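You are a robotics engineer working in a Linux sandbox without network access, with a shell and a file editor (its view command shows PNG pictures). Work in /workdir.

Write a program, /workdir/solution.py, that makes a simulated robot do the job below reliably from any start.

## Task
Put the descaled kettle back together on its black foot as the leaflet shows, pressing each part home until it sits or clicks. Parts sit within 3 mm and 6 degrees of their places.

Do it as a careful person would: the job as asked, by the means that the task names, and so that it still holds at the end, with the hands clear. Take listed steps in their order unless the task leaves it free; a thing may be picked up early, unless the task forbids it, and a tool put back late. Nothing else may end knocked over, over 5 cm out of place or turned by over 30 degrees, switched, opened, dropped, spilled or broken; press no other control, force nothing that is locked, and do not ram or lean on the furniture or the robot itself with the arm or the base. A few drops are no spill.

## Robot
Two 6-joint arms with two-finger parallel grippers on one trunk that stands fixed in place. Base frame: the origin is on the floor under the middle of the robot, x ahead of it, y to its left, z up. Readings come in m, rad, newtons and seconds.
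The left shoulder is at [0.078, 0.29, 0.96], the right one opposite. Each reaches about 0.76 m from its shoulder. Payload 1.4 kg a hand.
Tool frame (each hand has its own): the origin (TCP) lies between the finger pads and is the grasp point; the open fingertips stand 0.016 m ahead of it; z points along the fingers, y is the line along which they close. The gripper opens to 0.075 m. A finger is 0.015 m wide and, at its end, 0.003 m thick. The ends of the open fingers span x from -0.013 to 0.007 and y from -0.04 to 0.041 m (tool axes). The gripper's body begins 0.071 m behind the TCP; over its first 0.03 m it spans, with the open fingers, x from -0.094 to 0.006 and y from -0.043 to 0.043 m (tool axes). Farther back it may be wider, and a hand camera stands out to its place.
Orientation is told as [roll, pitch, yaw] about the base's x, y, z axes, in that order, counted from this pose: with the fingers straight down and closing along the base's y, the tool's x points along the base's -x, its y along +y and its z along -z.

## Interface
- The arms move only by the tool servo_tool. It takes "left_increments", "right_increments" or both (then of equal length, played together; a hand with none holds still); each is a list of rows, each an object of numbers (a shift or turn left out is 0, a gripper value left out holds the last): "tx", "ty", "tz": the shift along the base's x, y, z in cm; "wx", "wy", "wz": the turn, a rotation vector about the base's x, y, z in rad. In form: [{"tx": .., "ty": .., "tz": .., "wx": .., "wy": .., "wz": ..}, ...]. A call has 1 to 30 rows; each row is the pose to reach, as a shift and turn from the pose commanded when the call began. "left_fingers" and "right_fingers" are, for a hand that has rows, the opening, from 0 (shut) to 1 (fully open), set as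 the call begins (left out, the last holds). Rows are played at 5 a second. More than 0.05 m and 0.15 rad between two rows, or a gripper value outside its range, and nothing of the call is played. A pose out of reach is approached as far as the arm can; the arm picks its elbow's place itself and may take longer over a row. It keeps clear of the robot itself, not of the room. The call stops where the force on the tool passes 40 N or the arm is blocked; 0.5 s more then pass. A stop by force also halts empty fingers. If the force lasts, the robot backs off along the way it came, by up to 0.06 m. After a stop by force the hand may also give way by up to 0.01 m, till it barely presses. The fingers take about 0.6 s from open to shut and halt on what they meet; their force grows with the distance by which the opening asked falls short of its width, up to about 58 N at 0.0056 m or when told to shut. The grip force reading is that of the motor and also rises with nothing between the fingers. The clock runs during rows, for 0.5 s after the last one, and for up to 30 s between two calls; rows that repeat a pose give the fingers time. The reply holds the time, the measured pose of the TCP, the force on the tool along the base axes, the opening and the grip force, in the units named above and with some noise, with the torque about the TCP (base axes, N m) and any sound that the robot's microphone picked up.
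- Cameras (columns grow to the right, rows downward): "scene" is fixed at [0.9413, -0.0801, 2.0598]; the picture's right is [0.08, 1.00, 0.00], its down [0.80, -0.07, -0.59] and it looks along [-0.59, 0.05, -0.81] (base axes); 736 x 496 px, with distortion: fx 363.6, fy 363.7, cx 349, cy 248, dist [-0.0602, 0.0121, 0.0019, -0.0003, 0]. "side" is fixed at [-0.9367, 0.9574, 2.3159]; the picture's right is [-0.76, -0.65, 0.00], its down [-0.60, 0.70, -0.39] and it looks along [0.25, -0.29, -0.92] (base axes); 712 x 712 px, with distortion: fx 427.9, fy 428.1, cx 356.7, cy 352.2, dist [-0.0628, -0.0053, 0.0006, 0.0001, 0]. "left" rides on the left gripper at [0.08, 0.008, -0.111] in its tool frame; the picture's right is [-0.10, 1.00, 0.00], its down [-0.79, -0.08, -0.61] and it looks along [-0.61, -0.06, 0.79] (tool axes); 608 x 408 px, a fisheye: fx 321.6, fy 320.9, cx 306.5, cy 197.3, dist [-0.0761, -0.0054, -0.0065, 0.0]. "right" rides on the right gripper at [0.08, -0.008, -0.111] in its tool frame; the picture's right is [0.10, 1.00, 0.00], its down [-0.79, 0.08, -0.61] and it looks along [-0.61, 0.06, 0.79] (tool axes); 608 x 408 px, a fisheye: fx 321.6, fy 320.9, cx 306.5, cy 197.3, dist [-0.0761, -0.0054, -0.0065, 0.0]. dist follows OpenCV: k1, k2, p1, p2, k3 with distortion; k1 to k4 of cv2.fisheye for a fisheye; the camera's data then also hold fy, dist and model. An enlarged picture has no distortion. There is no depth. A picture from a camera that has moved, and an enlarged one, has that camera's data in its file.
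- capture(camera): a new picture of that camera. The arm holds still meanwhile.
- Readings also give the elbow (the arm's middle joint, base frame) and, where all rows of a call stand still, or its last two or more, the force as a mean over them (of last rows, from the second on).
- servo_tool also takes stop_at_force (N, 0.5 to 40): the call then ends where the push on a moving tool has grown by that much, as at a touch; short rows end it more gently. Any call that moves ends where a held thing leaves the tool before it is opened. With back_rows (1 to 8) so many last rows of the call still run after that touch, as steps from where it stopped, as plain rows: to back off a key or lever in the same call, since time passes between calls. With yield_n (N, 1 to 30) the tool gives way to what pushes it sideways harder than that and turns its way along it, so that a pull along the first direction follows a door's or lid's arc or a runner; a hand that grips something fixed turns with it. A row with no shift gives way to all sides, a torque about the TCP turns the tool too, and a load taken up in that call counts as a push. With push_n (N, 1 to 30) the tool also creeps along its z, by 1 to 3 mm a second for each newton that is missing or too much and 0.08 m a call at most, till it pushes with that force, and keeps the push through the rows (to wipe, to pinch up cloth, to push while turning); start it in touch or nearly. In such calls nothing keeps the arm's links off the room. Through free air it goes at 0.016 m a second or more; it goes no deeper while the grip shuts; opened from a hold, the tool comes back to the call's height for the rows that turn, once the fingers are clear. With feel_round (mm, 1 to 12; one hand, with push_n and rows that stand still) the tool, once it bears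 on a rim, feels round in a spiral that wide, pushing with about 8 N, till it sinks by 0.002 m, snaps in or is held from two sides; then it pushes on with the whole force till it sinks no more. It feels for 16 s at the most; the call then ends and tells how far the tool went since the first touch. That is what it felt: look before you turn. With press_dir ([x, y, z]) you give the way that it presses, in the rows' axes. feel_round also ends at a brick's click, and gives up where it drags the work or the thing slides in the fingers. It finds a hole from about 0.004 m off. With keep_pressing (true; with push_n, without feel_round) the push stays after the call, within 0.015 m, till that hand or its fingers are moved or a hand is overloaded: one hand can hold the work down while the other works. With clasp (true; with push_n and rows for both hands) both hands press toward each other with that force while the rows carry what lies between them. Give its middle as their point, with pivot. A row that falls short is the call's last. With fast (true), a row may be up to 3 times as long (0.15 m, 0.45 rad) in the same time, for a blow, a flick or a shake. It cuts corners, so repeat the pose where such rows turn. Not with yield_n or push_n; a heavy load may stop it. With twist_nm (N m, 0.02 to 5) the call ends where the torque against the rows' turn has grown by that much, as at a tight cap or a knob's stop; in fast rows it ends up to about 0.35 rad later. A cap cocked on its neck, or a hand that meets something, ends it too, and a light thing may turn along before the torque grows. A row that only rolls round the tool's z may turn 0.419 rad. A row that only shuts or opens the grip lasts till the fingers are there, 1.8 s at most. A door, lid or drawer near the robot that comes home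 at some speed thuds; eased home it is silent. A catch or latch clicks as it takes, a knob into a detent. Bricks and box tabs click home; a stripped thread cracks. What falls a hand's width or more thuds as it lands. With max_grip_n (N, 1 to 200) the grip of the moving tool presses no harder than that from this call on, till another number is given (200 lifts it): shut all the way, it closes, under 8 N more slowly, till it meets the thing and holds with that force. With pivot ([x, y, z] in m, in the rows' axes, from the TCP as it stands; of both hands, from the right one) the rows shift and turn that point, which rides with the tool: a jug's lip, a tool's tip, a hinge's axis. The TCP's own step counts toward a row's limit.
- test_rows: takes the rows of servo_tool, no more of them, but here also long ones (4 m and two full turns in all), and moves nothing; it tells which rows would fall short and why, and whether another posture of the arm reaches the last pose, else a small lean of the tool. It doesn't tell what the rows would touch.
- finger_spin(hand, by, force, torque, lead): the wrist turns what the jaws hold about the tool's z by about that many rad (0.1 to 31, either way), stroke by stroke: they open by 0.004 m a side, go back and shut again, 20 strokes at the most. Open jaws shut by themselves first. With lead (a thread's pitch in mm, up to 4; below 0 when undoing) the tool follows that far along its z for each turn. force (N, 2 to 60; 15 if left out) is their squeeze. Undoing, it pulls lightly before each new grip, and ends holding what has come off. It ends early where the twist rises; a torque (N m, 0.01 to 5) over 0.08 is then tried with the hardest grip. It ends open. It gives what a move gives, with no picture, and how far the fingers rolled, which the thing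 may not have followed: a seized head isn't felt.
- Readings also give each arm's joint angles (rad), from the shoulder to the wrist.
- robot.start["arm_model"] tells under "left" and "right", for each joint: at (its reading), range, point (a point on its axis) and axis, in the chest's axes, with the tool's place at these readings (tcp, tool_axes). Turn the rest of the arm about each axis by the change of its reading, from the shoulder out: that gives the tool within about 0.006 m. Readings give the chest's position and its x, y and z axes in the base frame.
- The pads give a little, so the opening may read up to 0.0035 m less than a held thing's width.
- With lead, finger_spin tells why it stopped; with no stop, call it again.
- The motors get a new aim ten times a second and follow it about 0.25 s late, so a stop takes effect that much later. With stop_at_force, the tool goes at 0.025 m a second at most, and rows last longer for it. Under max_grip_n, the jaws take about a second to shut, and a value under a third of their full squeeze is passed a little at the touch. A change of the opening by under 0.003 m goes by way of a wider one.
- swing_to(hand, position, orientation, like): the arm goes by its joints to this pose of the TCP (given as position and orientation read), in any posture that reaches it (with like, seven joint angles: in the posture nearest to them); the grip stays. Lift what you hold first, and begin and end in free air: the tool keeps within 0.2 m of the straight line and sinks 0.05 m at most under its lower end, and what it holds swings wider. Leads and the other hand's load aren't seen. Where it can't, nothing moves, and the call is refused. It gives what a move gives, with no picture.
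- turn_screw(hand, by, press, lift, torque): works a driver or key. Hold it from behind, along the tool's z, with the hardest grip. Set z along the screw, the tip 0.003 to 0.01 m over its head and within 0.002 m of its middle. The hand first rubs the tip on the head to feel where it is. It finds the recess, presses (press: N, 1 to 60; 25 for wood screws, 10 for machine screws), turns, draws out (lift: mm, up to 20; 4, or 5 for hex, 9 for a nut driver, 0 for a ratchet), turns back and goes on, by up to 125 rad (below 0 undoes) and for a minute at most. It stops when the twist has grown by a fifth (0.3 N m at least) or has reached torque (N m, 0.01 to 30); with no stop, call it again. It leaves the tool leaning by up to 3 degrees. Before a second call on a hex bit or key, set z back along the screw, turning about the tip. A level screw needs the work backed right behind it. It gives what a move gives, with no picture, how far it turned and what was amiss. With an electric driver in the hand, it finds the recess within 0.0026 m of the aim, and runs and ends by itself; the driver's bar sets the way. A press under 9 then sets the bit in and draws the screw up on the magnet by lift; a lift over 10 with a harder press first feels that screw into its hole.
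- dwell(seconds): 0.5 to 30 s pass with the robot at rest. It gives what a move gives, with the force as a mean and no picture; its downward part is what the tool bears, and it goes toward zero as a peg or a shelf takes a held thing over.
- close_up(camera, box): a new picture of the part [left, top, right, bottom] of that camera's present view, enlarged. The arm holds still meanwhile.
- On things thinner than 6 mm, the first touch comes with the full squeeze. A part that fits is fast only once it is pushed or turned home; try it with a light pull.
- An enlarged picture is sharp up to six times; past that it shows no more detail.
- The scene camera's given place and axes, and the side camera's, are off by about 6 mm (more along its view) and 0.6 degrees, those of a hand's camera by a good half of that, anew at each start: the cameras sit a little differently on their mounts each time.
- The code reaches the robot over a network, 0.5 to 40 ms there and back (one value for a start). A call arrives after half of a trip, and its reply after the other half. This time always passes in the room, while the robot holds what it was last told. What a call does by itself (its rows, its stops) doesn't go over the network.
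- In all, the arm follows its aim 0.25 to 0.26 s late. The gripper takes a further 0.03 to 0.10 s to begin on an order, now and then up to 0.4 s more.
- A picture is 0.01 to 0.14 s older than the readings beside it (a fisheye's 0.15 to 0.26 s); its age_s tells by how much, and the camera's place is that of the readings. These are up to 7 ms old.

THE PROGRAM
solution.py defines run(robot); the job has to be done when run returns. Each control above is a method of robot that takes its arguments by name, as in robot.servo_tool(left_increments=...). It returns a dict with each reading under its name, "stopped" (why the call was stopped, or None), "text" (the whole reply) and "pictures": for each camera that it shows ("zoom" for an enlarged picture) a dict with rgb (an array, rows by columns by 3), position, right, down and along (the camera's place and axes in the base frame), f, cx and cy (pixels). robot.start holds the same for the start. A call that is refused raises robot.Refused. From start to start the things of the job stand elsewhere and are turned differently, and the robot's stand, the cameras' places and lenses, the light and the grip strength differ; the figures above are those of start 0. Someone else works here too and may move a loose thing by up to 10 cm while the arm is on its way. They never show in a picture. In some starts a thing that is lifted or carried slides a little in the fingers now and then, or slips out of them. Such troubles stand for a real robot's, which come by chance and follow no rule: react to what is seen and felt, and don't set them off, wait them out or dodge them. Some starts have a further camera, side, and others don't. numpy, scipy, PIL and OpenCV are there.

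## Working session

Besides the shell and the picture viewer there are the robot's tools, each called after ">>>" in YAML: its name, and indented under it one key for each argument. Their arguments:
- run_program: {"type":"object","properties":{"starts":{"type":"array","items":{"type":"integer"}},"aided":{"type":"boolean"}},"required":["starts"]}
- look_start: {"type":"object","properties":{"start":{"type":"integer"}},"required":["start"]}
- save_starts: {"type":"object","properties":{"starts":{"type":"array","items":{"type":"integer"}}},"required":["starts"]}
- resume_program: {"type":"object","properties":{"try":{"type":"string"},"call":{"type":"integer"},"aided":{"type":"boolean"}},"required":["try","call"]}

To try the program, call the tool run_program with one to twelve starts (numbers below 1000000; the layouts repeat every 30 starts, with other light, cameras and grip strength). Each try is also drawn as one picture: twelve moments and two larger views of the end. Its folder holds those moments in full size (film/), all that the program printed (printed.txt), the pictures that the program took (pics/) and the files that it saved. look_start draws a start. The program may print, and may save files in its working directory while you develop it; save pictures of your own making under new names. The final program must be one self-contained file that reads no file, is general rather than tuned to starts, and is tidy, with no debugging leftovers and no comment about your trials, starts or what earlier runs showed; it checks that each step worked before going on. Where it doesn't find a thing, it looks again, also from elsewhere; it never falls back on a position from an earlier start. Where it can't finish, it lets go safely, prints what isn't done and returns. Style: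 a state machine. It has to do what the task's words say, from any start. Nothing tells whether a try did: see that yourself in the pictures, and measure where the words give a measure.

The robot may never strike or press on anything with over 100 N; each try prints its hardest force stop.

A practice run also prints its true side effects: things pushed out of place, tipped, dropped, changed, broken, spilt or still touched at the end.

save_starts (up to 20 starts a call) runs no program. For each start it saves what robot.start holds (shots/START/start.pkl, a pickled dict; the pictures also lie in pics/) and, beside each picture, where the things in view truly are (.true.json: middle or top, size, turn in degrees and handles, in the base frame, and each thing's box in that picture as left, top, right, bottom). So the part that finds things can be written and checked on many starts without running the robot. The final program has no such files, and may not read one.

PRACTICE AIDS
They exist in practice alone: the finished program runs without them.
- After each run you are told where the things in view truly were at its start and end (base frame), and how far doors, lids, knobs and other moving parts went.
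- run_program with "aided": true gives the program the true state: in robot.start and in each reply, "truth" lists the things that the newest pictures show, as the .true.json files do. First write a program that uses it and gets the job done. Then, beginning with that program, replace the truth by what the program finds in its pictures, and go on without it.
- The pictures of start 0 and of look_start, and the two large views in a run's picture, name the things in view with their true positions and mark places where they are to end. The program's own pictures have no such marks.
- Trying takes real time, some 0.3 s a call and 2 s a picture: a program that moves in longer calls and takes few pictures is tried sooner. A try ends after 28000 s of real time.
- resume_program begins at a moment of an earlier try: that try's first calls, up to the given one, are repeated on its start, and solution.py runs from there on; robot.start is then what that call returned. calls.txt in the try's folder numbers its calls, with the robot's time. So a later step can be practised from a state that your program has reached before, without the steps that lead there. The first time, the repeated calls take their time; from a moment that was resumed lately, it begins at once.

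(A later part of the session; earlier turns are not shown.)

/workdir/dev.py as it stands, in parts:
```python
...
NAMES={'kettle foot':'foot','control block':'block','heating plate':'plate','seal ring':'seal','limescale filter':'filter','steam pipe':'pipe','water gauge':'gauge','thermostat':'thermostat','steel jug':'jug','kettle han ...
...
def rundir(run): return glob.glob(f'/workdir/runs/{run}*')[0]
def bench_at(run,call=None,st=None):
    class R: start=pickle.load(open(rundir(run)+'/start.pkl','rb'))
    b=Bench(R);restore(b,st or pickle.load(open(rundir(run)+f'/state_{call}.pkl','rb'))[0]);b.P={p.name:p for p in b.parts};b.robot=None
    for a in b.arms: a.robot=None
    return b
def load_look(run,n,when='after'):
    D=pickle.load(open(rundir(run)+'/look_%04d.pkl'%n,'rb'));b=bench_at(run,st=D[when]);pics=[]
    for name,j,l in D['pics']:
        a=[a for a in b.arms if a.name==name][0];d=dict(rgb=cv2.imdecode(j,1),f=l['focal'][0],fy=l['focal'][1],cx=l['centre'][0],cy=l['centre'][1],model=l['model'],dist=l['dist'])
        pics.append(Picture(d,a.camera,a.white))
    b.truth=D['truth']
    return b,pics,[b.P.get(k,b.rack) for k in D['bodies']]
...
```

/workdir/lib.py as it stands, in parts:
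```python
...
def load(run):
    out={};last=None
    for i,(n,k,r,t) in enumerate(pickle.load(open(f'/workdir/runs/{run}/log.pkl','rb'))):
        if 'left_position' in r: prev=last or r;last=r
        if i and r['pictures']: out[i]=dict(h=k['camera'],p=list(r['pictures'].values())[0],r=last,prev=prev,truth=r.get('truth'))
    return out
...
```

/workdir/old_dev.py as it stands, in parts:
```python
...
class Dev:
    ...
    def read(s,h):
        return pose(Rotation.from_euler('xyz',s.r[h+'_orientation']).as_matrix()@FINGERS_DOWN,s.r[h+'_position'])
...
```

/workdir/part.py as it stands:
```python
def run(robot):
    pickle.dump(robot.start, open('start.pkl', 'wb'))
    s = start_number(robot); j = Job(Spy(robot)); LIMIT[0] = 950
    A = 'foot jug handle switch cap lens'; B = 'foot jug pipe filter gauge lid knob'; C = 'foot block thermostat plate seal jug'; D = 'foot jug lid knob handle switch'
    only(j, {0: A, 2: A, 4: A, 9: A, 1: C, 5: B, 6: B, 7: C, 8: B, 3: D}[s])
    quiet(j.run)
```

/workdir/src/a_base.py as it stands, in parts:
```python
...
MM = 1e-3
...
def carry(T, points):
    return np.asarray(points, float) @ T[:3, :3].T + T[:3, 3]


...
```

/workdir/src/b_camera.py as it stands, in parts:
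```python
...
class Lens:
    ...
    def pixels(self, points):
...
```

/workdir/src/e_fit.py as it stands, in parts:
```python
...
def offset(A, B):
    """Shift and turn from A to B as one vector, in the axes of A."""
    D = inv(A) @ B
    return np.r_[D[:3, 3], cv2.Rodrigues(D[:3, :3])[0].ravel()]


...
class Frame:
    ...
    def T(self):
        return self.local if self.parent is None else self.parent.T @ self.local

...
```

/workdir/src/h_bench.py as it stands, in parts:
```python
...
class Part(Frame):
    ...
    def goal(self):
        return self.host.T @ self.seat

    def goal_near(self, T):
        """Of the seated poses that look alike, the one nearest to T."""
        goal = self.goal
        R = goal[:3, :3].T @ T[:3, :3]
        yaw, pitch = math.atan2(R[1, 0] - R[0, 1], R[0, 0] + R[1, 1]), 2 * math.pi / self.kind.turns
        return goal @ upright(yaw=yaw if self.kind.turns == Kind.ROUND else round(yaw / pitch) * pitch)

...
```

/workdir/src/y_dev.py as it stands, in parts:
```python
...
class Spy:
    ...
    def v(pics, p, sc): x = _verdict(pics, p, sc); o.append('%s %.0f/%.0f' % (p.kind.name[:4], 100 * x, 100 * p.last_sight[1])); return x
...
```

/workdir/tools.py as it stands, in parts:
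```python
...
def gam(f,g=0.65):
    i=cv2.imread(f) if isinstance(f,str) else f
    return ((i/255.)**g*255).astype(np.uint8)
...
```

```bash
cd /workdir && cat src/y_dev.py dev.py v.py lg.sh mk.sh part.py full.py; cat src/e_fit.py
```

```text
# ---- dev only
import pickle, os, sys, time, glob, traceback
np.set_printoptions(precision=2, suppress=True, linewidth=200)
class Spy:
    def __init__(s, r, n=0): s.r = r; s.n = n; s.start = r.start; s.Refused = r.Refused; s.t = 0; s.truth = {}
    def __getattr__(s, k):
        def f(**kw):
            s.n += 1
            o = getattr(s.r, k)(**kw)
            s.t = o.get('time_s', s.t)
            if s.t > LIMIT[0]: raise TimeoutError
            for t in o.get('truth') or []: s.truth[t['name']] = t
            if k == 'servo_tool':
                extra = [l for l in o['text'].split('\n') if not l.startswith(('left_', 'right_', 'time_s', 'chest', 'truth')) and 'allow a turn' not in l]
                extra = ' | '.join(extra)
                if extra not in SEEN or o['stopped'] or 'heard' in extra or 'reach' in extra: print('   [%d] %s' % (s.n, extra[:300]))
                SEEN.add(extra)
            return o
        return f
SEEN = set(); LIMIT = [1e9]
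def frames_of(b):
    F = {'rack': b.boards[0], 'board': b.boards[1]}
    F.update({p.name: p for p in b.parts})
    for a in b.arms: F.update({a.name + k: f for k, f in dict(flange=a.flange, tool=a.tool, camera=a.camera, f0=a.fingers[0], f1=a.fingers[1]).items()})
    return F
PLAIN = (int, float, bool, str, np.ndarray, np.floating, np.bool_, type(None), Counter)
def state_of(b):
    F = frames_of(b); N = {id(f): k for k, f in F.items()}
    S = {k: ({x: v for x, v in vars(f).items() if isinstance(v, PLAIN) and x not in ('seat', 'parent', 'shape', 'host')}, N.get(id(f.parent))) for k, f in F.items()}
    A = [({x: v for x, v in vars(a).items() if isinstance(v, PLAIN) and x != 'held'}, {k: v for k, v in a.reply.items() if k != 'pictures'}, a.held and a.held.name) for a in b.arms]
    for x, a in zip(A, b.arms): x[0]['_lag'] = vars(a.lag)
    return pickle.loads(pickle.dumps((S, A, dict(site=b.site, spurned={p.name: p.spurned for p in b.parts}))))
def restore(b, st):
    F = frames_of(b)
    for k, (v, par) in st[0].items(): vars(F[k]).update(v); F[k].parent = F.get(par)
    if len(st) > 2:
        b.site = st[2]['site']
        for p in b.parts: p.spurned = st[2]['spurned'][p.name]
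    for a, (v, r, h) in zip(b.arms, st[1]): vars(a).update(v); a.reply = r; a.held = F.get(h); vars(a.lag).update(v.get('_lag', {}))
def save(b, tag, **more):
    print('== %s  call %d  t %.0f cpu %.0f' % (tag, b.robot.n, b.robot.t, time.process_time()), flush=True)
    pickle.dump((state_of(b), more), open('state_%d.pkl' % b.robot.n, 'wb'))
def resume(robot, run, call):
    spy = Spy(robot, call); spy.start = pickle.load(open('/workdir/runs/%s/start.pkl' % run, 'rb'))
    pickle.dump(spy.start, open('start.pkl', 'wb'))
    b = Bench(spy); st, more = pickle.load(open('/workdir/runs/%s/state_%d.pkl' % (run, call), 'rb')); restore(b, st)
    return b, more
def fresh(robot):
    pickle.dump(robot.start, open('start.pkl', 'wb'))
    return Bench(Spy(robot))
_look = Look.__init__; _fit = Look.fit
def look_init(s, bench, arms, *a, **k):
    _look(s, bench, arms, *a, **k); s.n = bench.robot.n; s.names = [x.name for x in arms]; s.before = state_of(bench); dump(s, [])
def dump(s, bodies):
    pics = [(n, cv2.imencode('.jpg', p.levels[0], [1, 95, cv2.IMWRITE_JPEG_SAMPLING_FACTOR, cv2.IMWRITE_JPEG_SAMPLING_FACTOR_444])[1], vars(p.lens)) for n, p in zip(s.names, s.pictures)]
    pickle.dump(dict(pics=pics, before=s.before, after=state_of(s.bench), bodies=[getattr(b, 'name', 'rack') for b in bodies], truth=s.bench.robot.truth), open('look_%04d.pkl' % s.n, 'wb'))
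def look_fit(s, bodies, *a, **k):
    p = bodies[0]; T0 = p.local
    r = _fit(s, bodies, *a, **k); dump(s, bodies); sh, tu = gap(T0, p.local)
    text = '  look %d %s %s' % (s.n, ' '.join('%.2f' % s.verdict(b) for b in bodies), 'held' if p.parent is not None and p.parent.shape is None else 'free')
    text += ' d %s %s' % (f1(sh / MM), f1(tu / DEG))
    if len(bodies) > 1 and getattr(p, 'host', None) is bodies[1] and s.bench.rack not in bodies: text += ' MISS %s %s' % (f1(p.miss()[0] / MM), f1(p.miss()[1] / DEG))
    print(text, 'slop', ' '.join(f1(t.local[:3, 3] / MM) for t in s.tools), 'F', [x for x in s.bench.arms if x.name == s.names[0]][0].force[2], flush=True)
    return r
def f1(v): return '[' + ' '.join('%.1f' % x for x in v) + ']'
Look.__init__ = look_init; Look.fit = look_fit

def mv(m):
    if not m: return 'NONE'
    t=lambda s:s and '%.0f/%.0f'%(math.acos(np.clip(-s.tool[2,2],-1,1))/DEG,(s.opening-m.grasp.width)*500)
    return '%s%.1f[%s %s] pinch %s pad %s'%(m.arm.name[0],m.cost,t(m.source),t(m.target),m.grasp.point/MM,carry(inv(m.grasp.tool),m.grasp.point)/MM)
_hinit = Handling.__init__
def hinit(h, b, p, m):
    print(p.name, mv(m), 'from', p.T[:3, 3], 'to', m.target.part[:3, 3], 'rise %.0f' % (m.target.rise / MM), 'call', b.robot.n, flush=True); _hinit(h, b, p, m)
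Handling.__init__ = hinit
VERBOSE = [0]
_follow = Arm.follow
def follow(a, path, *x, **k):
    q0 = a.q; _follow(a, path, *x, **k); T = a.pose_at(path[-1])
    if VERBOSE[0]: print('    move', a.name[0], ''.join(str(j + 1) for j in range(6) if abs(path[-1][j] - q0[j]) > 1e-5).ljust(6), f1(gap(T, a.flange.T)[0] / MM), '%.1f' % (norm(gap(T, a.flange.T)[1]) / DEG), 'Fz', a.force[2], *(a.lag.values.T * 1e3).round(0).astype(int))
Arm.follow = follow
_sf = Arm.set_fingers
def sf(a, w, **k):
    _sf(a, w, **k)
    if w is None: print('  grip %.1f force %.0f' % (a.width / MM, a.reply[a.name + '_grasp_force']))
Arm.set_fingers = sf

_bear = Arm.bear
def bear(a, T, f, *x, **k):
    _bear(a, T, f, *x, **k); print('  bear %.0f: Fz %.1f short %s' % (f, a.force[2], f1(gap(T, a.tool.T)[0] / MM)))
Arm.bear = bear

def _wrap_state(name):
    f = getattr(Job, name)
    def g(j):
        if name in ('choose', 'put_in', 'press', 'recover', 'inspect'): save(j.bench, name.upper() + ' ' + (j.bench.due.name if j.bench.due else ''), scene=j.surveyor.scene.local)
        try: return f(j)
        except Setback as e:
            print('!!', j.bench.robot.n, e, '<', ' '.join(x.name for x in traceback.extract_tb(e.__traceback__)[1:]), flush=True); raise
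    setattr(Job, name, g)
for _s in State:
    if _s is not State.END: _wrap_state(_s.name.lower())
_search = Survey.search
def search(sv, part, scans, *a):
    r = _search(sv, part, scans, *a)
    if sv.bench.site is not None or r[0] < .52: print('  search', part.name, len(scans), '%.2f' % r[0], r[1] is not None and (r[1][:3, 3], r[1][2, :3]), 'call', sv.bench.robot.n)
    return r
Survey.search = search
def job_from(robot, run, call):
    b, more = resume(robot, run, call); j = Job.__new__(Job); B = Bench.__new__; Bench_ = globals()['Bench']
    globals()['Bench'] = lambda r: b; j.__init__(b.robot); globals()['Bench'] = Bench_
    j.surveyor.scene.local = more['scene']; j.surveyed = True
    return j
def quiet(f):
    out = sys.stdout; sys.stdout = open('log.txt', 'w', buffering=1)
    try: f()
    except TimeoutError: print('TIME')
    except Exception: print('!! CRASH', traceback.format_exc()[-700:])
    finally:
        sys.stdout = out; L = open('log.txt').read().split('\n')
        print('\n'.join([l[:150] for l in L if l.startswith('!!')][:14] + L[-2:]))

_verdict = verdict
def check_table(s, _f=Search.check_table):
    o = []
    def v(pics, p, sc): x = _verdict(pics, p, sc); o.append('%s %.0f/%.0f' % (p.kind.name[:4], 100 * x, 100 * p.last_sight[1])); return x
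    globals()['verdict'] = v
    try: _f(s)
    finally: globals()['verdict'] = _verdict; print('  table', ' '.join(o))
Search.check_table = check_table
def start_number(robot):
    for f in glob.glob('/workdir/shots/*/start.pkl'):
        if np.allclose(pickle.load(open(f, 'rb'))['pictures']['scene']['position'], robot.start['pictures']['scene']['position'], atol=1e-3): return int(f.split('/')[-2])
def only(job, names):
    b = job.bench; keep = [p for p in b.parts if p.kind.name in names.split()]
    b.parts = keep + [p for p in b.parts if p not in keep]
    Bench.due = property(lambda s: next((p for p in keep if not p.seated), None))
    job.inspected = True
import os
os.environ.setdefault('OPENBLAS_NUM_THREADS','1');os.environ.setdefault('OMP_NUM_THREADS','1')
import sys,pickle,time,glob,json
for f in sorted(glob.glob('/workdir/src/[a-w]_*.py')): exec(compile(open(f).read(),f,'exec'))
sys.path.insert(0,'/workdir')
from tools import tile,gam,truth,plot
np.set_printoptions(precision=2,suppress=True,linewidth=200)
NAMES={'kettle foot':'foot','control block':'block','heating plate':'plate','seal ring':'seal','limescale filter':'filter','steam pipe':'pipe','water gauge':'gauge','thermostat':'thermostat','steel jug':'jug','kettle handle':'handle','switch block':'switch','pilot lens':'lens','rocker cap':'cap','dished lid':'lid','lid knob':'knob'}
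def draw(pic,bodies,screens=(),g=0.6,crop=True,size=480,flip=True):
    im=gam(pic.levels[0][:,:,::-1],g);bodies=[b for b in bodies if pic.faces(b)]
    P_,_,w=outline_of(pic,bodies,list(screens),3) if bodies else (np.zeros((0,3)),0,[]);u=pic.pixels(P_)
    lo,hi=(np.maximum(u.min(0)-20,0).astype(int),np.minimum(u.max(0)+20,pic.lens.size).astype(int)) if crop and len(u) else (np.zeros(2,int),pic.lens.size)
    im=im[lo[1]:hi[1],lo[0]:hi[0]];k=size/max(im.shape[:2]);im=cv2.resize(im,None,fx=k,fy=k,interpolation=cv2.INTER_CUBIC)
    for (x,y),ww in zip((u-lo+.5)*k-.5,w):
        x,y=int(round(x)),int(round(y))
        if 0<=y<im.shape[0] and 0<=x<im.shape[1]: im[y,x]=(0,255,0) if ww==1 else (255,255,0)
    return np.ascontiguousarray(im[::-1,::-1]) if flip else im
def bench_of(s):
    class R: start=pickle.load(open(f'/workdir/shots/{s}/start.pkl','rb'))
    b=Bench(R);S=pickle.load(open(f'/workdir/runs/009_start{s}/state.pkl','rb'))
    for B,T in zip(b.boards,S['boards']): B.local=T
    for p in b.parts: p.local=S['parts'][p.name];p.known=True
    for a,e,m in zip(b.arms,S['errors'],S['mounts']): a.errors=e;a.camera.local=m;a.q=a.parked;a.flange.local=a.pose_at(a.q)
    return b
def mv(m):
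    if not m: return 'NONE'
    t=lambda s:s and '%.0f/%.0f'%(math.acos(np.clip(-s.tool[2,2],-1,1))/DEG,(s.opening-m.grasp.width)*500)
    return '%s%.1f[%s %s]'%(m.arm.name[0],m.cost,t(m.source),t(m.target))
def dimfit(V,makers,groups,reaches=(2,1.5,1,.7,.5),fixed=(),sig=1.5,spacing=4):
    """V: dict of dims; makers: {key: fn()->Shape}; groups: list of dict(items=[(picture,body,screens)], free=[frames], priors); body.key names its maker."""
    names=[k for k in V if k not in fixed];x0=np.array([V[k] for k in names],float);K=len(names)
    for g in groups: g.setdefault('priors',[f.local for f in g['free']])
    def assign(S):
        for g in groups:
            for _,b,scr in g['items']:
                for x in [b]+list(scr):
                    if getattr(x,'key',None) in S: x.shape=S[x.key]
    for reach in reaches:
        S={};DC={}
        for key,mk in makers.items():
            s0=S[key]=mk();ds=[]
            for k in names:
                for e in (1e-4,-1e-4):
                    V[k]+=e;s=mk();V[k]-=e
                    if len(s.core)==len(s0.core) and np.abs(s.core-s0.core).max()<1e-5: ds.append(((s.core-s0.core)/e,(s.rounding-s0.rounding)/e));break
                else: ds.append((0*s0.core,0*s0.rounding))
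            DC[key]=np.array([d[0] for d in ds]),np.array([d[1] for d in ds])
        assign(S)
        for g in groups: g['m']=[m for m in (Match(p,b,sc,reach*MM,spacing) for p,b,sc in g['items'] if p.faces(b)) if m.count]
        for slack in (.6,.45,.3,.2,.15):
            H0=np.eye(K)/sig**2;g0=(np.array([V[k] for k in names])-x0)/sig**2;back=[]
            for g in groups:
                F=g['free'];n=K+6*len(F);H=np.zeros((n,n));r=np.zeros(n)
                H[K:,K:]=np.linalg.inv(linalg.block_diag(*[f.covariance for f in F]));r[K:]=H[K:,K:]@np.concatenate([offset(p,f.local) for p,f in zip(g['priors'],F)])
                for m in g['m']:
                    pts,gr,res,w=m.pulls(slack);J=np.zeros((m.count,n));b=m.body;T=b.T
                    if getattr(b,'key',None) in DC:
                        out=b.shape.contour(carry(inv(T),m.picture.eye),m.index)[1];dc,dr=DC[b.key]
                        J[:,:K]=((dc[:,m.index]+dr[:,m.index,None]*out)*(gr@T[:3,:3])).sum(2).T
                    for j,f in enumerate(F):
                        sg=(f in b.line())-(f in m.picture.frame.line())
                        if sg: J[:,K+6*j:K+6*j+6]=sg*levers(f,pts,gr)
                    H+=(J.T*w)@J;r+=J.T@(w*res)
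                Hi=np.linalg.inv(H[K:,K:]);H0+=H[:K,:K]-H[:K,K:]@Hi@H[K:,:K];g0+=r[:K]-H[:K,K:]@Hi@r[K:];back.append((Hi,H[K:,:K],r[K:]))
            st=-np.linalg.solve(H0,g0)
            for k,d in zip(names,st): V[k]+=float(d)
            for key,s in S.items(): s.core=s.core+np.tensordot(st,DC[key][0],1);s.rounding=s.rounding+st@DC[key][1]
            for g,(Hi,B,r) in zip(groups,back):
                d=-Hi@(r+B@st)
                for j,f in enumerate(g['free']): f.local=nudged(f.local,d[6*j:6*j+6])
    sd=np.sqrt(np.diag(np.linalg.inv(H0)))
    print(', '.join('%s=%.2f%s'%(k,V[k],'?' if s>.4 else '') for k,s in zip(names,sd)),'|',' '.join('%.0f'%(100*score([m for m in g['m'] if getattr(m.body,'key',None) in S])) for g in groups))
    assign({k:mk() for k,mk in makers.items()})
_src=open('/workdir/src/y_dev.py').read();exec(_src[_src.index('def frames_of'):_src.index('def save')])
_K={};_mk=make_kinds
def make_kinds():
    if not _K: _K.update(_mk())
    return _K
def rundir(run): return glob.glob(f'/workdir/runs/{run}*')[0]
def bench_at(run,call=None,st=None):
    class R: start=pickle.load(open(rundir(run)+'/start.pkl','rb'))
    b=Bench(R);restore(b,st or pickle.load(open(rundir(run)+f'/state_{call}.pkl','rb'))[0]);b.P={p.name:p for p in b.parts};b.robot=None
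    for a in b.arms: a.robot=None
    return b
def load_look(run,n,when='after'):
    D=pickle.load(open(rundir(run)+'/look_%04d.pkl'%n,'rb'));b=bench_at(run,st=D[when]);pics=[]
    for name,j,l in D['pics']:
        a=[a for a in b.arms if a.name==name][0];d=dict(rgb=cv2.imdecode(j,1),f=l['focal'][0],fy=l['focal'][1],cx=l['centre'][0],cy=l['centre'][1],model=l['model'],dist=l['dist'])
        pics.append(Picture(d,a.camera,a.white))
    b.truth=D['truth']
    return b,pics,[b.P.get(k,b.rack) for k in D['bodies']]
def show(run,ns,cols=4,size=450,when='after',crop=False,bare=False):
    ims=[]
    for n in ns:
        b,pics,bodies=load_look(run,n,when)
        for p in pics:
            im=draw(p,[] if bare else bodies,b.screens,size=size,crop=crop);cv2.putText(im,str(n),(4,16),0,.5,(0,0,255),2);ims.append(im)
    cv2.imwrite('/tmp/a.png',tile(ims,min(cols,len(ims)),(size,size)))
exec(open('/workdir/dev.py').read())
show(sys.argv[1],[int(x) for x in sys.argv[2:] if '=' not in x],**{x.split('=')[0]:eval(x.split('=')[1]) for x in sys.argv[2:] if '=' in x})
# lg.sh RUN from to : log lines between two call numbers
python3 - "$@" <<'P'
import sys,re,glob
f=glob.glob('/workdir/runs/%s*/log.txt'%sys.argv[1]);f=[x for x in f if x.endswith(sys.argv[1]+'/log.txt')] or f
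< truncated lines 245-253 >
....pkl', 'wb'))
    s = start_number(robot); j = Job(Spy(robot)); LIMIT[0] = 950
    A = 'foot jug handle switch cap lens'; B = 'foot jug pipe filter gauge lid knob'; C = 'foot block thermostat plate seal jug'; D = 'foot jug lid knob handle switch'
    only(j, {0: A, 2: A, 4: A, 9: A, 1: C, 5: B, 6: B, 7: C, 8: B, 3: D}[s])
    quiet(j.run)
def run(robot):
    pickle.dump(robot.start, open('start.pkl', 'wb'))
    quiet(lambda: Job(Spy(robot)).run())


# ------------------------------------------------------------ pose fitting

def doubt(mm, degrees):
    """Covariance of a pose from its standard deviations (one number or one for each axis)."""
    return np.diag(np.r_[np.ones(3) * mm * MM, np.ones(3) * degrees * DEG] ** 2)


def into(T, covariance):
    """A pose covariance given in a parent's axes, in the axes of the pose T."""
    R = np.kron(np.eye(2), T[:3, :3])
    return R.T @ covariance @ R


def offset(A, B):
    """Shift and turn from A to B as one vector, in the axes of A."""
    D = inv(A) @ B
    return np.r_[D[:3, 3], cv2.Rodrigues(D[:3, :3])[0].ravel()]


def nudged(T, step):
    return T @ pose(rot(step[3:]), step[:3])


class Frame:
    """An uncertain pose, fixed to a parent frame or to the base."""

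    def __init__(self, local, parent=None, covariance=None, shape=None):
        self.local, self.parent, self.covariance, self.shape = local, parent, covariance, shape

    @property
    def T(self):
        return self.local if self.parent is None else self.parent.T @ self.local

    @property
    def middle(self):
        return carry(self.T, self.shape.middle)

    def line(self):
        return [self] + (self.parent.line() if self.parent else [])

    def hang(self, parent, T=None):
        T = self.T if T is None else T
        self.parent, self.local = parent, T if parent is None else inv(parent.T) @ T


class Picture:
    def __init__(self, data, frame, white):
        self.lens, self.frame, self.white = Lens(data), frame, np.asarray(white, np.float32)
        self.levels = [np.ascontiguousarray(data["rgb"], np.uint8)]
        for _ in range(4):
            self.levels.append(cv2.pyrDown(self.levels[-1]))
        self.axis, *corners = self.lens.rays(self.lens.size * np.array([(0.5, 0.5), (0, 0), (0, 1), (1, 0), (1, 1)]))
        self.spread = math.acos(min(corners @ self.axis))
        self.blinds, self.shade = [], 0.0

    @property
    def eye(self):
        return self.frame.T[:3, 3]

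    def pixels(self, points):
        return self.lens.pixels(carry(inv(self.frame.T), points))

    def rays(self, pixels):
        return self.lens.rays(pixels) @ self.frame.T[:3, :3].T

    def holds(self, pixels, border=3):
        inside = ((pixels > border) & (pixels < self.lens.size - 1 - border)).all(-1)
        if self.lens.model == "fisheye":
            inside &= np.linalg.norm(pixels - self.lens.centre, axis=-1) < 0.49 * self.lens.size[0]
        return inside

    def scale(self, point):
        """Pixels to the metre at a point."""
        return self.lens.focal[0] / norm(point - self.eye)

    def faces(self, body):
        """Whether any of a body may lie in the picture."""
        middle = carry(inv(self.frame.T), body.middle)
        return (norm(middle) < body.shape.radius
                or math.acos(unit(middle) @ self.axis) < self.spread + math.asin(body.shape.radius / norm(middle)))

    def sample(self, pixels, level=0):
        image = self.levels[level]
        grid = np.clip(pixels.reshape(len(pixels), -1, 2) / 2 ** level, 0, np.array(image.shape[1::-1]) - 1).astype(np.float32)
        left, top, width, height = cv2.boundingRect(grid.reshape(-1, 2))
        values = cv2.remap(image[top:top + height + 1, left:left + width + 1].astype(np.float32), grid - np.float32([left, top]),
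                           None, cv2.INTER_LINEAR, borderMode=cv2.BORDER_REPLICATE)
        return values.reshape(pixels.shape[:-1] + (3,))

    def open_to(self, points, screens):
        """Which points lie in the picture with none of the screening bodies in front of them."""
        free = self.holds(self.pixels(points))
        for body in self.blinds + screens:
            if not free.any():
                break
            back = inv(body.T)
            eye, own = carry(back, self.eye), carry(back, points[free])
            towards = body.shape.middle - eye
            if norm(towards) ** 2 - np.maximum(unit(own - eye) @ towards, 0).max() ** 2 < body.shape.radius ** 2:
                free[free] = ~body.shape.hides(eye, own, slack=0.8 * MM)
        return free


class Match:
    """The picture's edges that lie near a body's visible edges."""

    CHOICES = 3

    def __init__(self, picture, body, screens, reach, spacing=5):
        self.picture, self.body = picture, body
        shape, T = body.shape, body.T
        self.scale = picture.scale(body.middle)
        self.reach = max(3.0, reach * self.scale)
        level = int(np.clip(math.ceil(math.log2(self.reach / 9)), 0, 4))
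        stride = 2 ** level
        spacing = max(spacing * math.sqrt(stride) / self.scale, shape.radius / 40)
        index, points, outward, outline = shape.edges_from(carry(inv(T), picture.eye), spacing)
        points, outward = carry(T, points), outward @ T[:3, :3].T
        keep = picture.open_to(points, [s for s in screens if s is not body])
        border = keep & (outline | (shape.kind[index] == Shape.MARK))
        if border.any():
            pixels = picture.pixels(points)
            crowded = math.hypot(max(1.2 * self.reach, 4), spacing * self.scale / 2)
            keep &= border | (cKDTree(pixels[border]).query(pixels)[0] > crowded)
        self.index, points, outward, self.outline = index[keep], points[keep], outward[keep], outline[keep]
        self.count = len(self.index)
        if not self.count:
            return
        self.origin = picture.pixels(points)
        along = (picture.pixels(points + shape.tangent[self.index] @ T[:3, :3].T * 1e-5) - self.origin) / 1e-5
        self.share = np.minimum(np.linalg.norm(along, axis=1) * np.maximum(shape.length[self.index], spacing), 12)
        along = unit(along)
        self.normal = along[:, ::-1] * [1, -1]
        self.normal *= np.sign(((picture.pixels(points + outward * 1e-5) - self.origin) * self.normal).sum(1, keepdims=True))
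        half = math.ceil(self.reach / stride) + 3
        steps = np.arange(-half, half + 1) * stride
        grid = (self.origin[:, None, None] + steps[:, None, None] * self.normal[:, None, None]
                + np.array([-1.5, 0, 1.5])[:, None] * stride * along[:, None, None])
        self._choose(picture.sample(grid, level).mean(2), steps, stride)

    def _choose(self, profile, steps, stride):
        shape = self.body.shape
        change = profile[:, 2:] - profile[:, :-2]
        change = np.sqrt((change ** 2).mean(2) + 2 * change.var(2))
        before, peak, after = change[:, 1:-3], change[:, 2:-2], change[:, 3:-1]
        floor = 2.0 + 0.06 * profile[:, 3:-3].mean(2)
        quality = np.where((peak >= before) & (peak > after), peak ** 2 / (peak ** 2 + floor ** 2), 0)
        plain, like = (likeness(profile / self.picture.white, shape.paint[self.index, None], shade) for shade in (0, self.picture.shade))
        inner, outer = np.maximum(like[:, :-6], like[:, 1:-5]), np.maximum(like[:, 6:], like[:, 5:-1])
        border = (self.outline | (shape.kind[self.index] == Shape.MARK))[:, None]
        quality *= np.where(border, (0.1 + 0.9 * inner) * (1 - 0.4 * plain[:, 6:]), 0.1 + 0.5 * np.minimum(inner, outer))
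        brighter = (profile[:, 5:-1] - profile[:, 1:-5]).sum(2) > 0
        quality *= np.where((shape.paint[self.index, None] == PAINT_NAMES.index("hole")) & ~brighter, 0.2, 1)
        strength = quality * np.sqrt(peak / (peak + 6 * floor))
        best = np.argsort(-strength, axis=1)[:, :self.CHOICES]
        exact = steps[3:-3] + stride * 0.5 * (before - after) / np.minimum(before - 2 * peak + after, -1e-6)
        self.found, self.quality, self.strength = (np.take_along_axis(a, best, 1) for a in (exact, quality, strength))

    @property
    def grain(self):
        """How closely, in pixels, model and picture can be expected to agree."""
        return math.hypot(0.5, 0.15 * MM * self.scale)

    def misses(self):
        T = self.body.T
        points = carry(T, self.body.shape.contour(carry(inv(T), self.picture.eye), self.index)[0])
        probes = points[:, None] + np.vstack([np.zeros(3), np.eye(3) * 1e-6])
        across = ((self.picture.pixels(probes) - self.origin[:, None]) * self.normal[:, None]).sum(2)
        return points, (across[:, 1:] - across[:, :1]) / 1e-6, across[:, :1] - self.found

    def pulls(self, slack):
        """Points, gradients, residuals and weights, with the choices weighed at a share of the reach."""
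        points, gradient, misses = self.misses()
        width = max(1.3 * self.grain, slack * self.reach)
        belief = self.strength * np.exp(-0.5 * np.minimum((misses / width) ** 2, 60))
        total = belief.sum(1)
        weight = total / (total + 0.25) * self.share / 25 / max(self.grain, 0.3 * width) ** 2
        return points, gradient, (belief * misses).sum(1) / (total + 1e-30), weight

    def support(self):
        """Length of the visible edges, in pixels, and how much of it the picture bears out."""
        if not self.count:
            return 0.0, 0.0
        agree = (self.quality * np.exp(-0.5 * np.minimum((self.misses()[2] / (1.6 * self.grain)) ** 2, 60))).max(1)
        border = self.outline | (self.body.shape.kind[self.index] == Shape.MARK)
        weight = self.share * np.where(border, 1, 0.4)
        return float(weight.sum()), float(weight @ np.minimum(agree / np.where(border, 0.7, 0.45), 1))


def levers(frame, points, gradient):
    """How the residuals change with a small shift and turn of a frame that carries the points."""
    T = frame.T
    return np.hstack([gradient @ T[:3, :3], np.cross(points - T[:3, 3], gradient) @ T[:3, :3]])


def fit(pictures, bodies, screens, free, reaches, priors=None, spacing=5, covariance=None, means=0.0):
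    """Move the free frames until the bodies' edges agree with the pictures.

    The reaches (mm) tell, round by round, how far from each edge to look. Returns the last
    round's matches and the covariance of the free frames.
    """
    priors = priors or [frame.local for frame in free]
    slots = {id(frame): np.arange(6 * i, 6 * i + 6) for i, frame in enumerate(free)}
    certainty = np.linalg.inv(linalg.block_diag(*[frame.covariance for frame in free]) if covariance is None else covariance)
    matches, information = [], certainty
    for reach in reaches:
        matches = [Match(picture, body, screens, reach * MM, spacing) for picture in pictures for body in bodies
                   if picture.faces(body)]
        matches = [match for match in matches if match.count]
        for slack in (0.6, 0.4, 0.25, 0.15):
            information = certainty.copy()
            pull = certainty @ (np.concatenate([offset(prior, frame.local) for prior, frame in zip(priors, free)]) - means)
            for match in matches:
                points, gradient, residual, weight = match.pulls(slack)
                seen, seeing = match.body.line(), match.picture.frame.line()
                movers = [(1 if frame in seen else -1, frame) for frame in free if (frame in seen) != (frame in seeing)]
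                if movers:
                    J = np.hstack([sign * levers(frame, points, gradient) for sign, frame in movers])
                    rows = np.concatenate([slots[id(frame)] for _, frame in movers])
                    information[np.ix_(rows, rows)] += (J.T * weight) @ J
                    pull[rows] += J.T @ (weight * residual)
            step = -np.linalg.solve(information, pull)
            for frame in free:
                frame.local = nudged(frame.local, step[slots[id(frame)]])
    return matches, np.linalg.inv(information)


def score(matches, body=None):
    """The share of a body's visible edges that the pictures bear out."""
    sums = np.sum([(1e-9, 0)] + [m.support() for m in matches if body is None or m.body is body], axis=0)
    return sums[1] / sums[0]


class EdgeMap:
    """How strongly a picture shows edges of each direction, for sliding outlines across it."""

    BINS = 8

    def __init__(self, picture, level):
        self.picture, self.stride = picture, 2 ** level
        image = picture.levels[level].astype(np.float32)
        grey = image.mean(2, keepdims=True)
        image = grey + 1.7 * (image - grey)
        dx, dy = (cv2.Sobel(image, cv2.CV_32F, *order) / 4 for order in ((1, 0), (0, 1)))
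        xx, yy, xy = (dx * dx).mean(2), (dy * dy).mean(2), (dx * dy).mean(2)
        strength = (xx + yy) / (xx + yy + (3 + 0.1 * grey[..., 0]) ** 2)
        angle = np.arctan2(2 * xy, xx - yy)
        self.maps = np.stack([cv2.GaussianBlur(strength * (np.maximum(np.cos(angle - 2 * math.pi * b / self.BINS), 0) ** 2 - 0.15),
                                               (0, 0), 0.7) for b in range(self.BINS)]).astype(np.float32)
        self.maps[:, [0, -1]] = self.maps[:, :, [0, -1]] = 0

    def slide(self, points, tangents, weights, reach):
        """The shift in pixels, within the reach, at which edge points agree best, and how well."""
        pixels = self.picture.pixels(points)
        along = self.picture.pixels(points + tangents * 1e-5) - pixels
        weights = weights * np.linalg.norm(along, axis=1)
        bins = np.round(np.arctan2(along[:, 0], -along[:, 1]) / math.pi * self.BINS).astype(int) % self.BINS
        steps = np.arange(-math.ceil(reach / self.stride), math.ceil(reach / self.stride) + 1)
        _, height, width = self.maps.shape
        columns, rows = (np.clip(np.round(pixels[:, k, None] / self.stride).astype(int) + steps, 0, size - 1)
                         for k, size in enumerate((width, height)))
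        cells = ((bins[:, None] * height + rows) * width)[:, :, None] + columns[:, None]
        total = np.tensordot((weights / (weights.sum() + 1e-15)).astype(np.float32), self.maps.ravel().take(cells), 1)
        row, column = np.unravel_index(total.argmax(), total.shape)
        return np.array([steps[column], steps[row]]) * self.stride, float(total[row, column])


def outline_of(picture, bodies, screens, spacing):
    """Visible edge points of some bodies, about so many pixels apart, with tangents and weights."""
    rows = []
    for body in bodies:
        T, shape = body.T, body.shape
        index, points, _, outline = shape.edges_from(carry(inv(T), picture.eye), spacing / picture.scale(body.middle))
        points = carry(T, points)
        weights = np.where(outline | (shape.kind[index] == Shape.MARK), 1, 0.3)
        row = np.column_stack([points, shape.tangent[index] @ T[:3, :3].T, weights])
        rows.append(row if screens is None else row[picture.open_to(points, [s for s in screens if s is not body])])
    rows = np.vstack(rows)
    return rows[:, :3], rows[:, 3:6], rows[:, 6]
```

```bash
cd /workdir && cp -r src bak/src_0200; sh lg.sh 020_start5 318 385 | cut -c1-190; echo; sh lg.sh 020_start6 270 352 | cut -c1-190
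```

```text
  look 318 .91 .68 .64 free d [-.3 .3 -.7] [.5 .3 0] MISS [-.3 -.9 -.6] [-.5 .4 .0] F -1.5
== CHOOSE lid  call 318  t 667 cpu 120
lid r1.5[33/7 34/4] pinch [ .  . 23.] pad [-.  . 11.] from [ .61 -.52  .75] to [ .4  02  .9 ] rise 20 call 320
  look 324 .52 .00 .78 .53 .00 free d [.8 -.7 .0] [.6 1.3 0] F 1.3
  look 327 .52 free d [-.3 -.1 .0] [-.1 .1 0] F .4
  grip 20.4 force 34
  look 336 .53 .00 .72 .57 .00 free d [.5 .2 .0] [0 -.2 .0] F -1.8
!! 336 the fingers missed the lid < take take
== RECOVER lid  call 336  t 702 cpu 122
== CHOOSE lid  call 337  t 709 cpu 122
lid r2.7[32/7 34/4] pinch [ .  . 23.] pad [-.  . 11.] from [ .61 -.52  .75] to [ .4  02  .9 ] rise 20 call 339
  look 342 .52 .00 .75 .56 .00 free d [0 0 .0] [0 .1 .0] F .6
  look 346 .52 free d [-.3 0 .1] [0 .2 -.4] F .6
  grip 20.7 force 34
  look 358 .52 .00 .78 .56 .00 free d [.3 -.3 0] [0 -.2 .0] F -1.6
!! 358 the fingers missed the lid < take take
== RECOVER lid  call 358  t 741 cpu 126
== CHOOSE lid  call 360  t 749 cpu 126
lid r2.9[37/5 38/4] pinch [ .  . 11.] pad [ 2.5  .  12. ] from [ .61 -.52  .75] to [ .4  02  .9 ] rise 20 call 362
  look 364 .54 .00 .68 .55 .00 free d [-.1 0 .0] [-.6 -2.7 .1] F -.4
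  look 368 .50 free d [-.7 .1 .0] [.3 1.3 0] F .3
  grip 20.7 force 33
  look 374 .51 held d [0 .1 -.4] [-.1 .1 .1] F -3.1
== PUT_IN lid  call 374  t 772 cpu 129
  look 379 .50 .68 .23 held d [-.1 0 .1] [.2 -.1 -.1] MISS [-2.7 3.5 18.1] [-.5 -.1 0] F .9
  look 385 .48 .69 .24 held d [0 0 0] [0 0 .0] MISS [-.3 .2 12.7] [.4 .1 .0] F -.4
  bear 2: Fz 6.7 short [.3 .5 2.0]

  look 270 .88 free d [-.3 .3 .1] [.6 1.2 .1] F 1.5
  grip 33.1 force 32
  look 275 .82 held d [.3 .1 -.5] [-.2 .4 0] F -2.2
== PUT_IN limescale filter  call 275  t 588 cpu 189
  look 280 .77 .77 .50 held d [.1 0 -.2] [.4 .4 .1] MISS [-2.1 .6 66.8] [.1 .4 -.9] F .2
  look 287 .73 .79 .38 held d [0 -.2 .0] [.1 .1 -.3] MISS [.6 -.5 33.0] [-.1 -.3 -.1] F .4
  look 293 .73 .80 .39 held d [0 -.1 0] [0 0 -.1] MISS [-.3 .2 33.4] [0 -.1 .0] F -.1
  bear 0: Fz 6.4 short [1.1 3.4 10.2]
  look 296 .73 .80 .39 held d [1.4 0 -3.7] [.1 4.6 .1] MISS [-.2 .6 29.3] [-2.9 .6 .2] F 6.4
  look 299 .74 .79 .40 held d [0 .1 -.1] [0 .2 0] MISS [-1.0 .2 35.1] [-2.9 .4 .3] F -3.0
  look 309 .73 .79 .41 held d [0 -.1 -.1] [0 .1 -.1] MISS [-1.0 1.0 34.2] [-.7 .2 .2] F .6
  look 314 .73 .79 .37 held d [0 0 .0] [0 0 0] MISS [.6 0 34.8] [-.6 .1 -.1] F .5
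  look 318 .71 .79 .41 held d [0 0 0] [.1 0 0] MISS [-.3 -.4 34.1] [-.7 .3 -.1] F -.9
  bear 0: Fz 5.4 short [.3 1.9 10.5]
  look 321 .71 .78 .43 held d [.5 0 -1.4] [0 1.7 .1] MISS [-.1 .8 29.4] [-.3 -.2 -.2] F 5.4
  look 324 .72 .79 .43 held d [.1 0 -.2] [.1 .3 0] MISS [.1 .6 35.2] [-.5 -.3 -.1] F -3.2
  look 327 .71 .79 .44 held d [0 0 .0] [0 0 0] MISS [.2 1.2 34.4] [-.4 -.2 -.1] F 2.3
  look 337 .74 .78 .43 held d [0 0 -.1] [0 .1 0] MISS [1.0 .7 34.7] [-.1 -.4 .2] F -.4
  look 341 .72 .79 .42 held d [0 0 .0] [0 0 0] MISS [1.1 .2 34.1] [-.4 -.5 .2] F -1.4
  bear 0: Fz 6.0 short [.4 2.7 10.7]
  look 344 .71 .80 .43 held d [.6 .1 -2.6] [.1 3.1 .2] MISS [-.1 1.1 29.5] [-1.5 0 .1] F 6.0
  look 347 .76 .79 .44 held d [.1 0 -.3] [.1 .5 -.1] MISS [-1.5 .2 34.9] [-1.9 .1 .1] F -2.8
!! 347 the limescale filter has slid in the fingers < put_in put_in _see _check_hold
== RECOVER limescale filter  call 347  t 683 cpu 201
== CHOOSE limescale filter  call 349  t 690 cpu 201
```

```bash
cd /workdir && cat > /tmp/t.py <<'E'
exec(open('/workdir/dev.py').read())
import re
for s in range(10):
    run='020_start%d'%s
    f=sorted(glob.glob(rundir(run)+'/look_*.pkl'))[-1]
    D=pickle.load(open(f,'rb'));tr=D['truth']
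    if s==0: print(tr['steel jug'])
    b=bench_at(run,st=D['after'])
    out=[]
    for p in b.parts:
        if p.seated and p.host:
            d=offset(p.goal_near(p.T),p.T); sh=p.goal[:3,:3].T@(p.T-p.goal)[:3,3]
            out.append('%s %s'%(p.kind.name,np.round(sh/MM,1)))
    print(s,'; '.join(out))
E
python3 /tmp/t.py; python3 v.py 020_start6 293 296 344 crop=True size=400 cols=6
```

```text
{'name': 'steel jug', 'centre': [0.415, 0.002, 0.841], 'size': [0.163, 0.138, 0.125], 'yaw': 67.0, 'tilt': 0, 'foot_top_z': [0.778, 0.903]}
0 jug [0.3 0.1 0. ]; handle [-0.5  0.1  1.4]; switch [ 0.7  0.1 -0. ]
1 block [-0.1 -0.   0.2]; thermostat [-0.1 -0.1  0.1]; thermostat [-0.1  0.3  0.1]; plate [0.6 0.4 0.1]; seal [-0.2  0.4 -0.5]
2 jug [-0.1  0.2  0.4]
3 jug [0.6 0.3 0.4]; handle [-0.4  0.3  1.1]; switch [ 0.9  0.3 -0.2]; lid [-0.  -0.4  0.8]
4 jug [ 0.4 -0.  -0. ]; handle [0.1 0.8 1.2]; switch [0.5 0.2 0.6]; cap [0.5 2.1 1.4]
5 jug [ 0.4  0.3 -0.1]; pipe [-0.8 -0.3  0.2]; filter [-0.4 -0.2 -5.5]; gauge [-1.  -0.  -0.6]; lid [ 0.4 -0.2  1.3]
6 jug [ 0.2  0.1 -0.1]; pipe [-0.2 -0.1 -0.2]
7 
8 
9 jug [ 0.3  0.  -0.2]; handle [-0.4  0.2  1. ]; switch [1.7 0.2 0.5]; cap [ 0.1 -0.  -0.1]
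```

View /tmp/a.png

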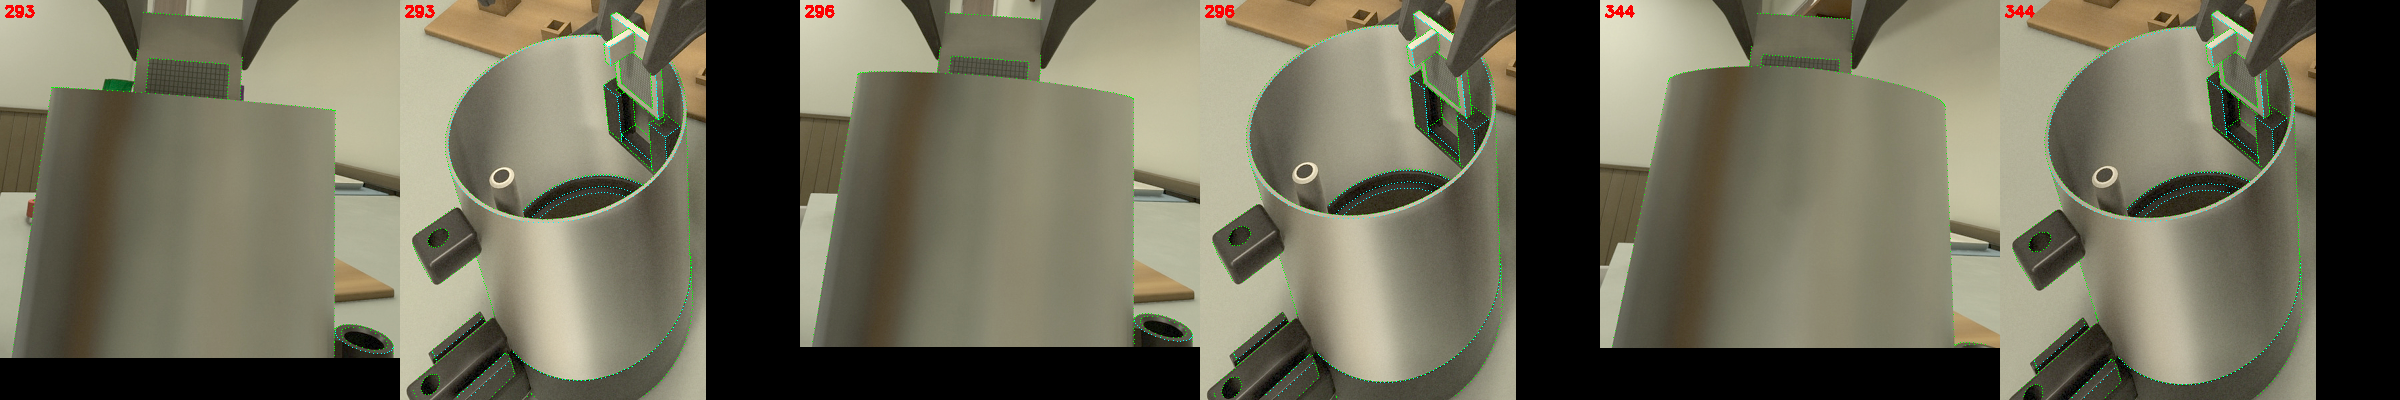

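```bash
cd /workdir && cat > /tmp/t.py <<'E'
exec(open('/workdir/dev.py').read())
for s in (0,1,3,4,5,9):
    run='020_start%d'%s
    f=sorted(glob.glob(rundir(run)+'/look_*.pkl'))[-1]
    D=pickle.load(open(f,'rb'));tr=D['truth']
    b=bench_at(run,st=D['after'])
    names={p.kind.name for p in b.parts if p.seated}
    print(s,'; '.join('%s %s t%s'%(NAMES[k],v['foot_top_z'],v['tilt']) for k,v in tr.items() if NAMES.get(k) in names))
E
python3 /tmp/t.py; sh lg.sh 020_start5 205 270 | cut -c1-150; python3 - <<'E'
exec(open('/workdir/dev.py').read())
ims=[]
for run,n in (('020_start6',296),('020_start6',344),('020_start5',0)):
    if not n: continue
    b,pics,bodies=load_look(run,n);p=pics[1];u=p.pixels(carry(b.P['jug'].T,np.array([[-44,0,98]])*MM))[0].astype(int)
    im=gam(p.levels[0][:,:,::-1],.45);r=70;im=cv2.copyMakeBorder(im,r,r,r,r,0)[u[1]:u[1]+2*r,u[0]:u[0]+2*r]
    ims.append(cv2.resize(im,(560,560),interpolation=cv2.INTER_CUBIC)[::-1,::-1])
cv2.imwrite('/tmp/a.png',np.hstack(ims))
E
```

```text
0 foot [0.74, 0.79] t0; jug [0.778, 0.903] t0; handle [0.782, 0.901] t0; switch [0.892, 0.913] t0
1 foot [0.74, 0.79] t0; block [0.752, 0.766] t0; plate [0.777, 0.803] t0; seal [0.779, 0.807] t4; thermostat [0.758, 0.776] t0
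3 foot [0.74, 0.79] t0; jug [0.777, 0.902] t0; handle [0.781, 0.9] t0; switch [0.891, 0.912] t0; lid [0.895, 0.925] t0
4 foot [0.74, 0.79] t0; jug [0.778, 0.903] t0; handle [0.782, 0.901] t0; switch [0.893, 0.914] t0; cap [0.907, 0.924] t0
5 foot [0.74, 0.795] t2; filter [0.839, 0.89] t2; pipe [0.824, 0.894] t2; gauge [0.796, 0.893] t2; jug [0.777, 0.907] t2; lid [0.894, 0.93] t2
9 foot [0.74, 0.79] t0; jug [0.778, 0.903] t0; handle [0.782, 0.901] t0; switch [0.892, 0.913] t0; cap [0.905, 0.922] t0
  look 208 .73 .73 .51 free d [-.3 0 .0] [0 .2 0] MISS [0 -.9 .2] [-.6 -.2 0] F -1.2
== CHOOSE limescale filter  call 208  t 429 cpu 75
  look 213 .06 .45 .46 .00 .00 .70 .00 .00 .00 .00 .00 .00 .00 .00 .00 .40 .00 .00 free d [0 0 .0] [0 0 .0] F 1.6
  bear 0: Fz -1.0 short [2.3 .1 .6]
  look 219 .48 .63 .53 .72 .26 .00 .00 .00 .00 .00 .59 .79 .28 .54 .48 .00 .88 free d [0 0 .0] [0 0 .0] F -.1
  look 219 .24 free d [.1 0 -.7] [0 .6 0] F -.1
  look 222 .68 .81 .02 .42 .00 .86 .53 .00 .00 .00 .74 .48 .00 .71 .52 .00 .79 free d [0 0 .0] [0 0 .0] F -1.6
  look 222 .00 free d [0 0 .0] [0 0 .0] F -1.6
  search limescale filter 2 .69 (array([ .57, -.13,  .74]), array([-.91, 06,  .41])) call 222
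== CHOOSE limescale filter  call 222  t 470 cpu 89
  look 226 .00 .36 .40 .39 .00 .65 .00 .00 .00 .00 .00 .00 .43 .67 .00 .00 .00 .00 free d [0 0 .0] [0 0 .0] F 1.2
  bear 0: Fz -1.7 short [-.8 -.6 -.9]
  look 232 .39 .60 .56 .59 .27 .00 .00 .00 .00 .00 .62 .00 .00 .62 .43 .00 .94 free d [0 0 .0] [0 0 .0] F .4
  look 232 .31 free d [0 0 1.0] [0 -.2 .0] F .4
  look 235 .68 .57 .00 .37 .00 .86 .56 .28 .00 .06 .00 .00 .00 .79 .51 .00 .00 free d [0 0 .0] [0 0 .0] F -.7
  look 235 .00 free d [0 0 .0] [0 0 .0] F -.7
  search limescale filter 2 .77 (array([ .54, -.13,  .74]), array([-.92, -.  ,  .4 ])) call 235
== CHOOSE limescale filter  call 235  t 509 cpu 103
limescale filter r2.3[28/7 40/4] pinch [ .  . 45.] pad [-1.  .  7.] from [ .54 -.13  .74] to [ .38 06  .86] rise 49 call 237
  look 239 .77 .72 .80 .00 .48 .37 .00 free d [-.1 -.1 -.3] [-2.0 .6 .2] F -2.4
  look 242 .72 free d [-.1 -.2 .2] [.9 .1 -.2] F 1.8
  grip 33.0 force 35
  look 246 .71 held d [.7 .7 .3] [-.5 -.3 .6] F -2.0
== PUT_IN limescale filter  call 246  t 526 cpu 105
  look 252 .74 .75 .26 held d [.2 0 .2] [-.1 1.2 -.1] MISS [-1.2 -1.1 62.2] [-1.4 1.1 -.2] F 1.4
  look 259 .72 .79 .18 held d [.3 -.1 -.2] [.3 .6 0] MISS [.1 .1 33.8] [-.9 0 0] F -.5
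  bear 0: Fz 1.7 short [.1 -.8 .6]
  look 262 .64 .80 .15 held d [0 -.2 .1] [.2 .1 -.2] MISS [.3 -1.5 18.7] [-.2 0 -.2] F 1.7
== PRESS limescale filter  call 264  t 568 cpu 109
  look 266 .77 .80 .15 free d [.8 -.1 -25.1] [-.8 -.7 .6] MISS [.8 .2 -6.3] [.2 -1.0 .3] F -2.0
  bear 10: Fz 16.3 short [-2.6 -2.4 -1.1]
```

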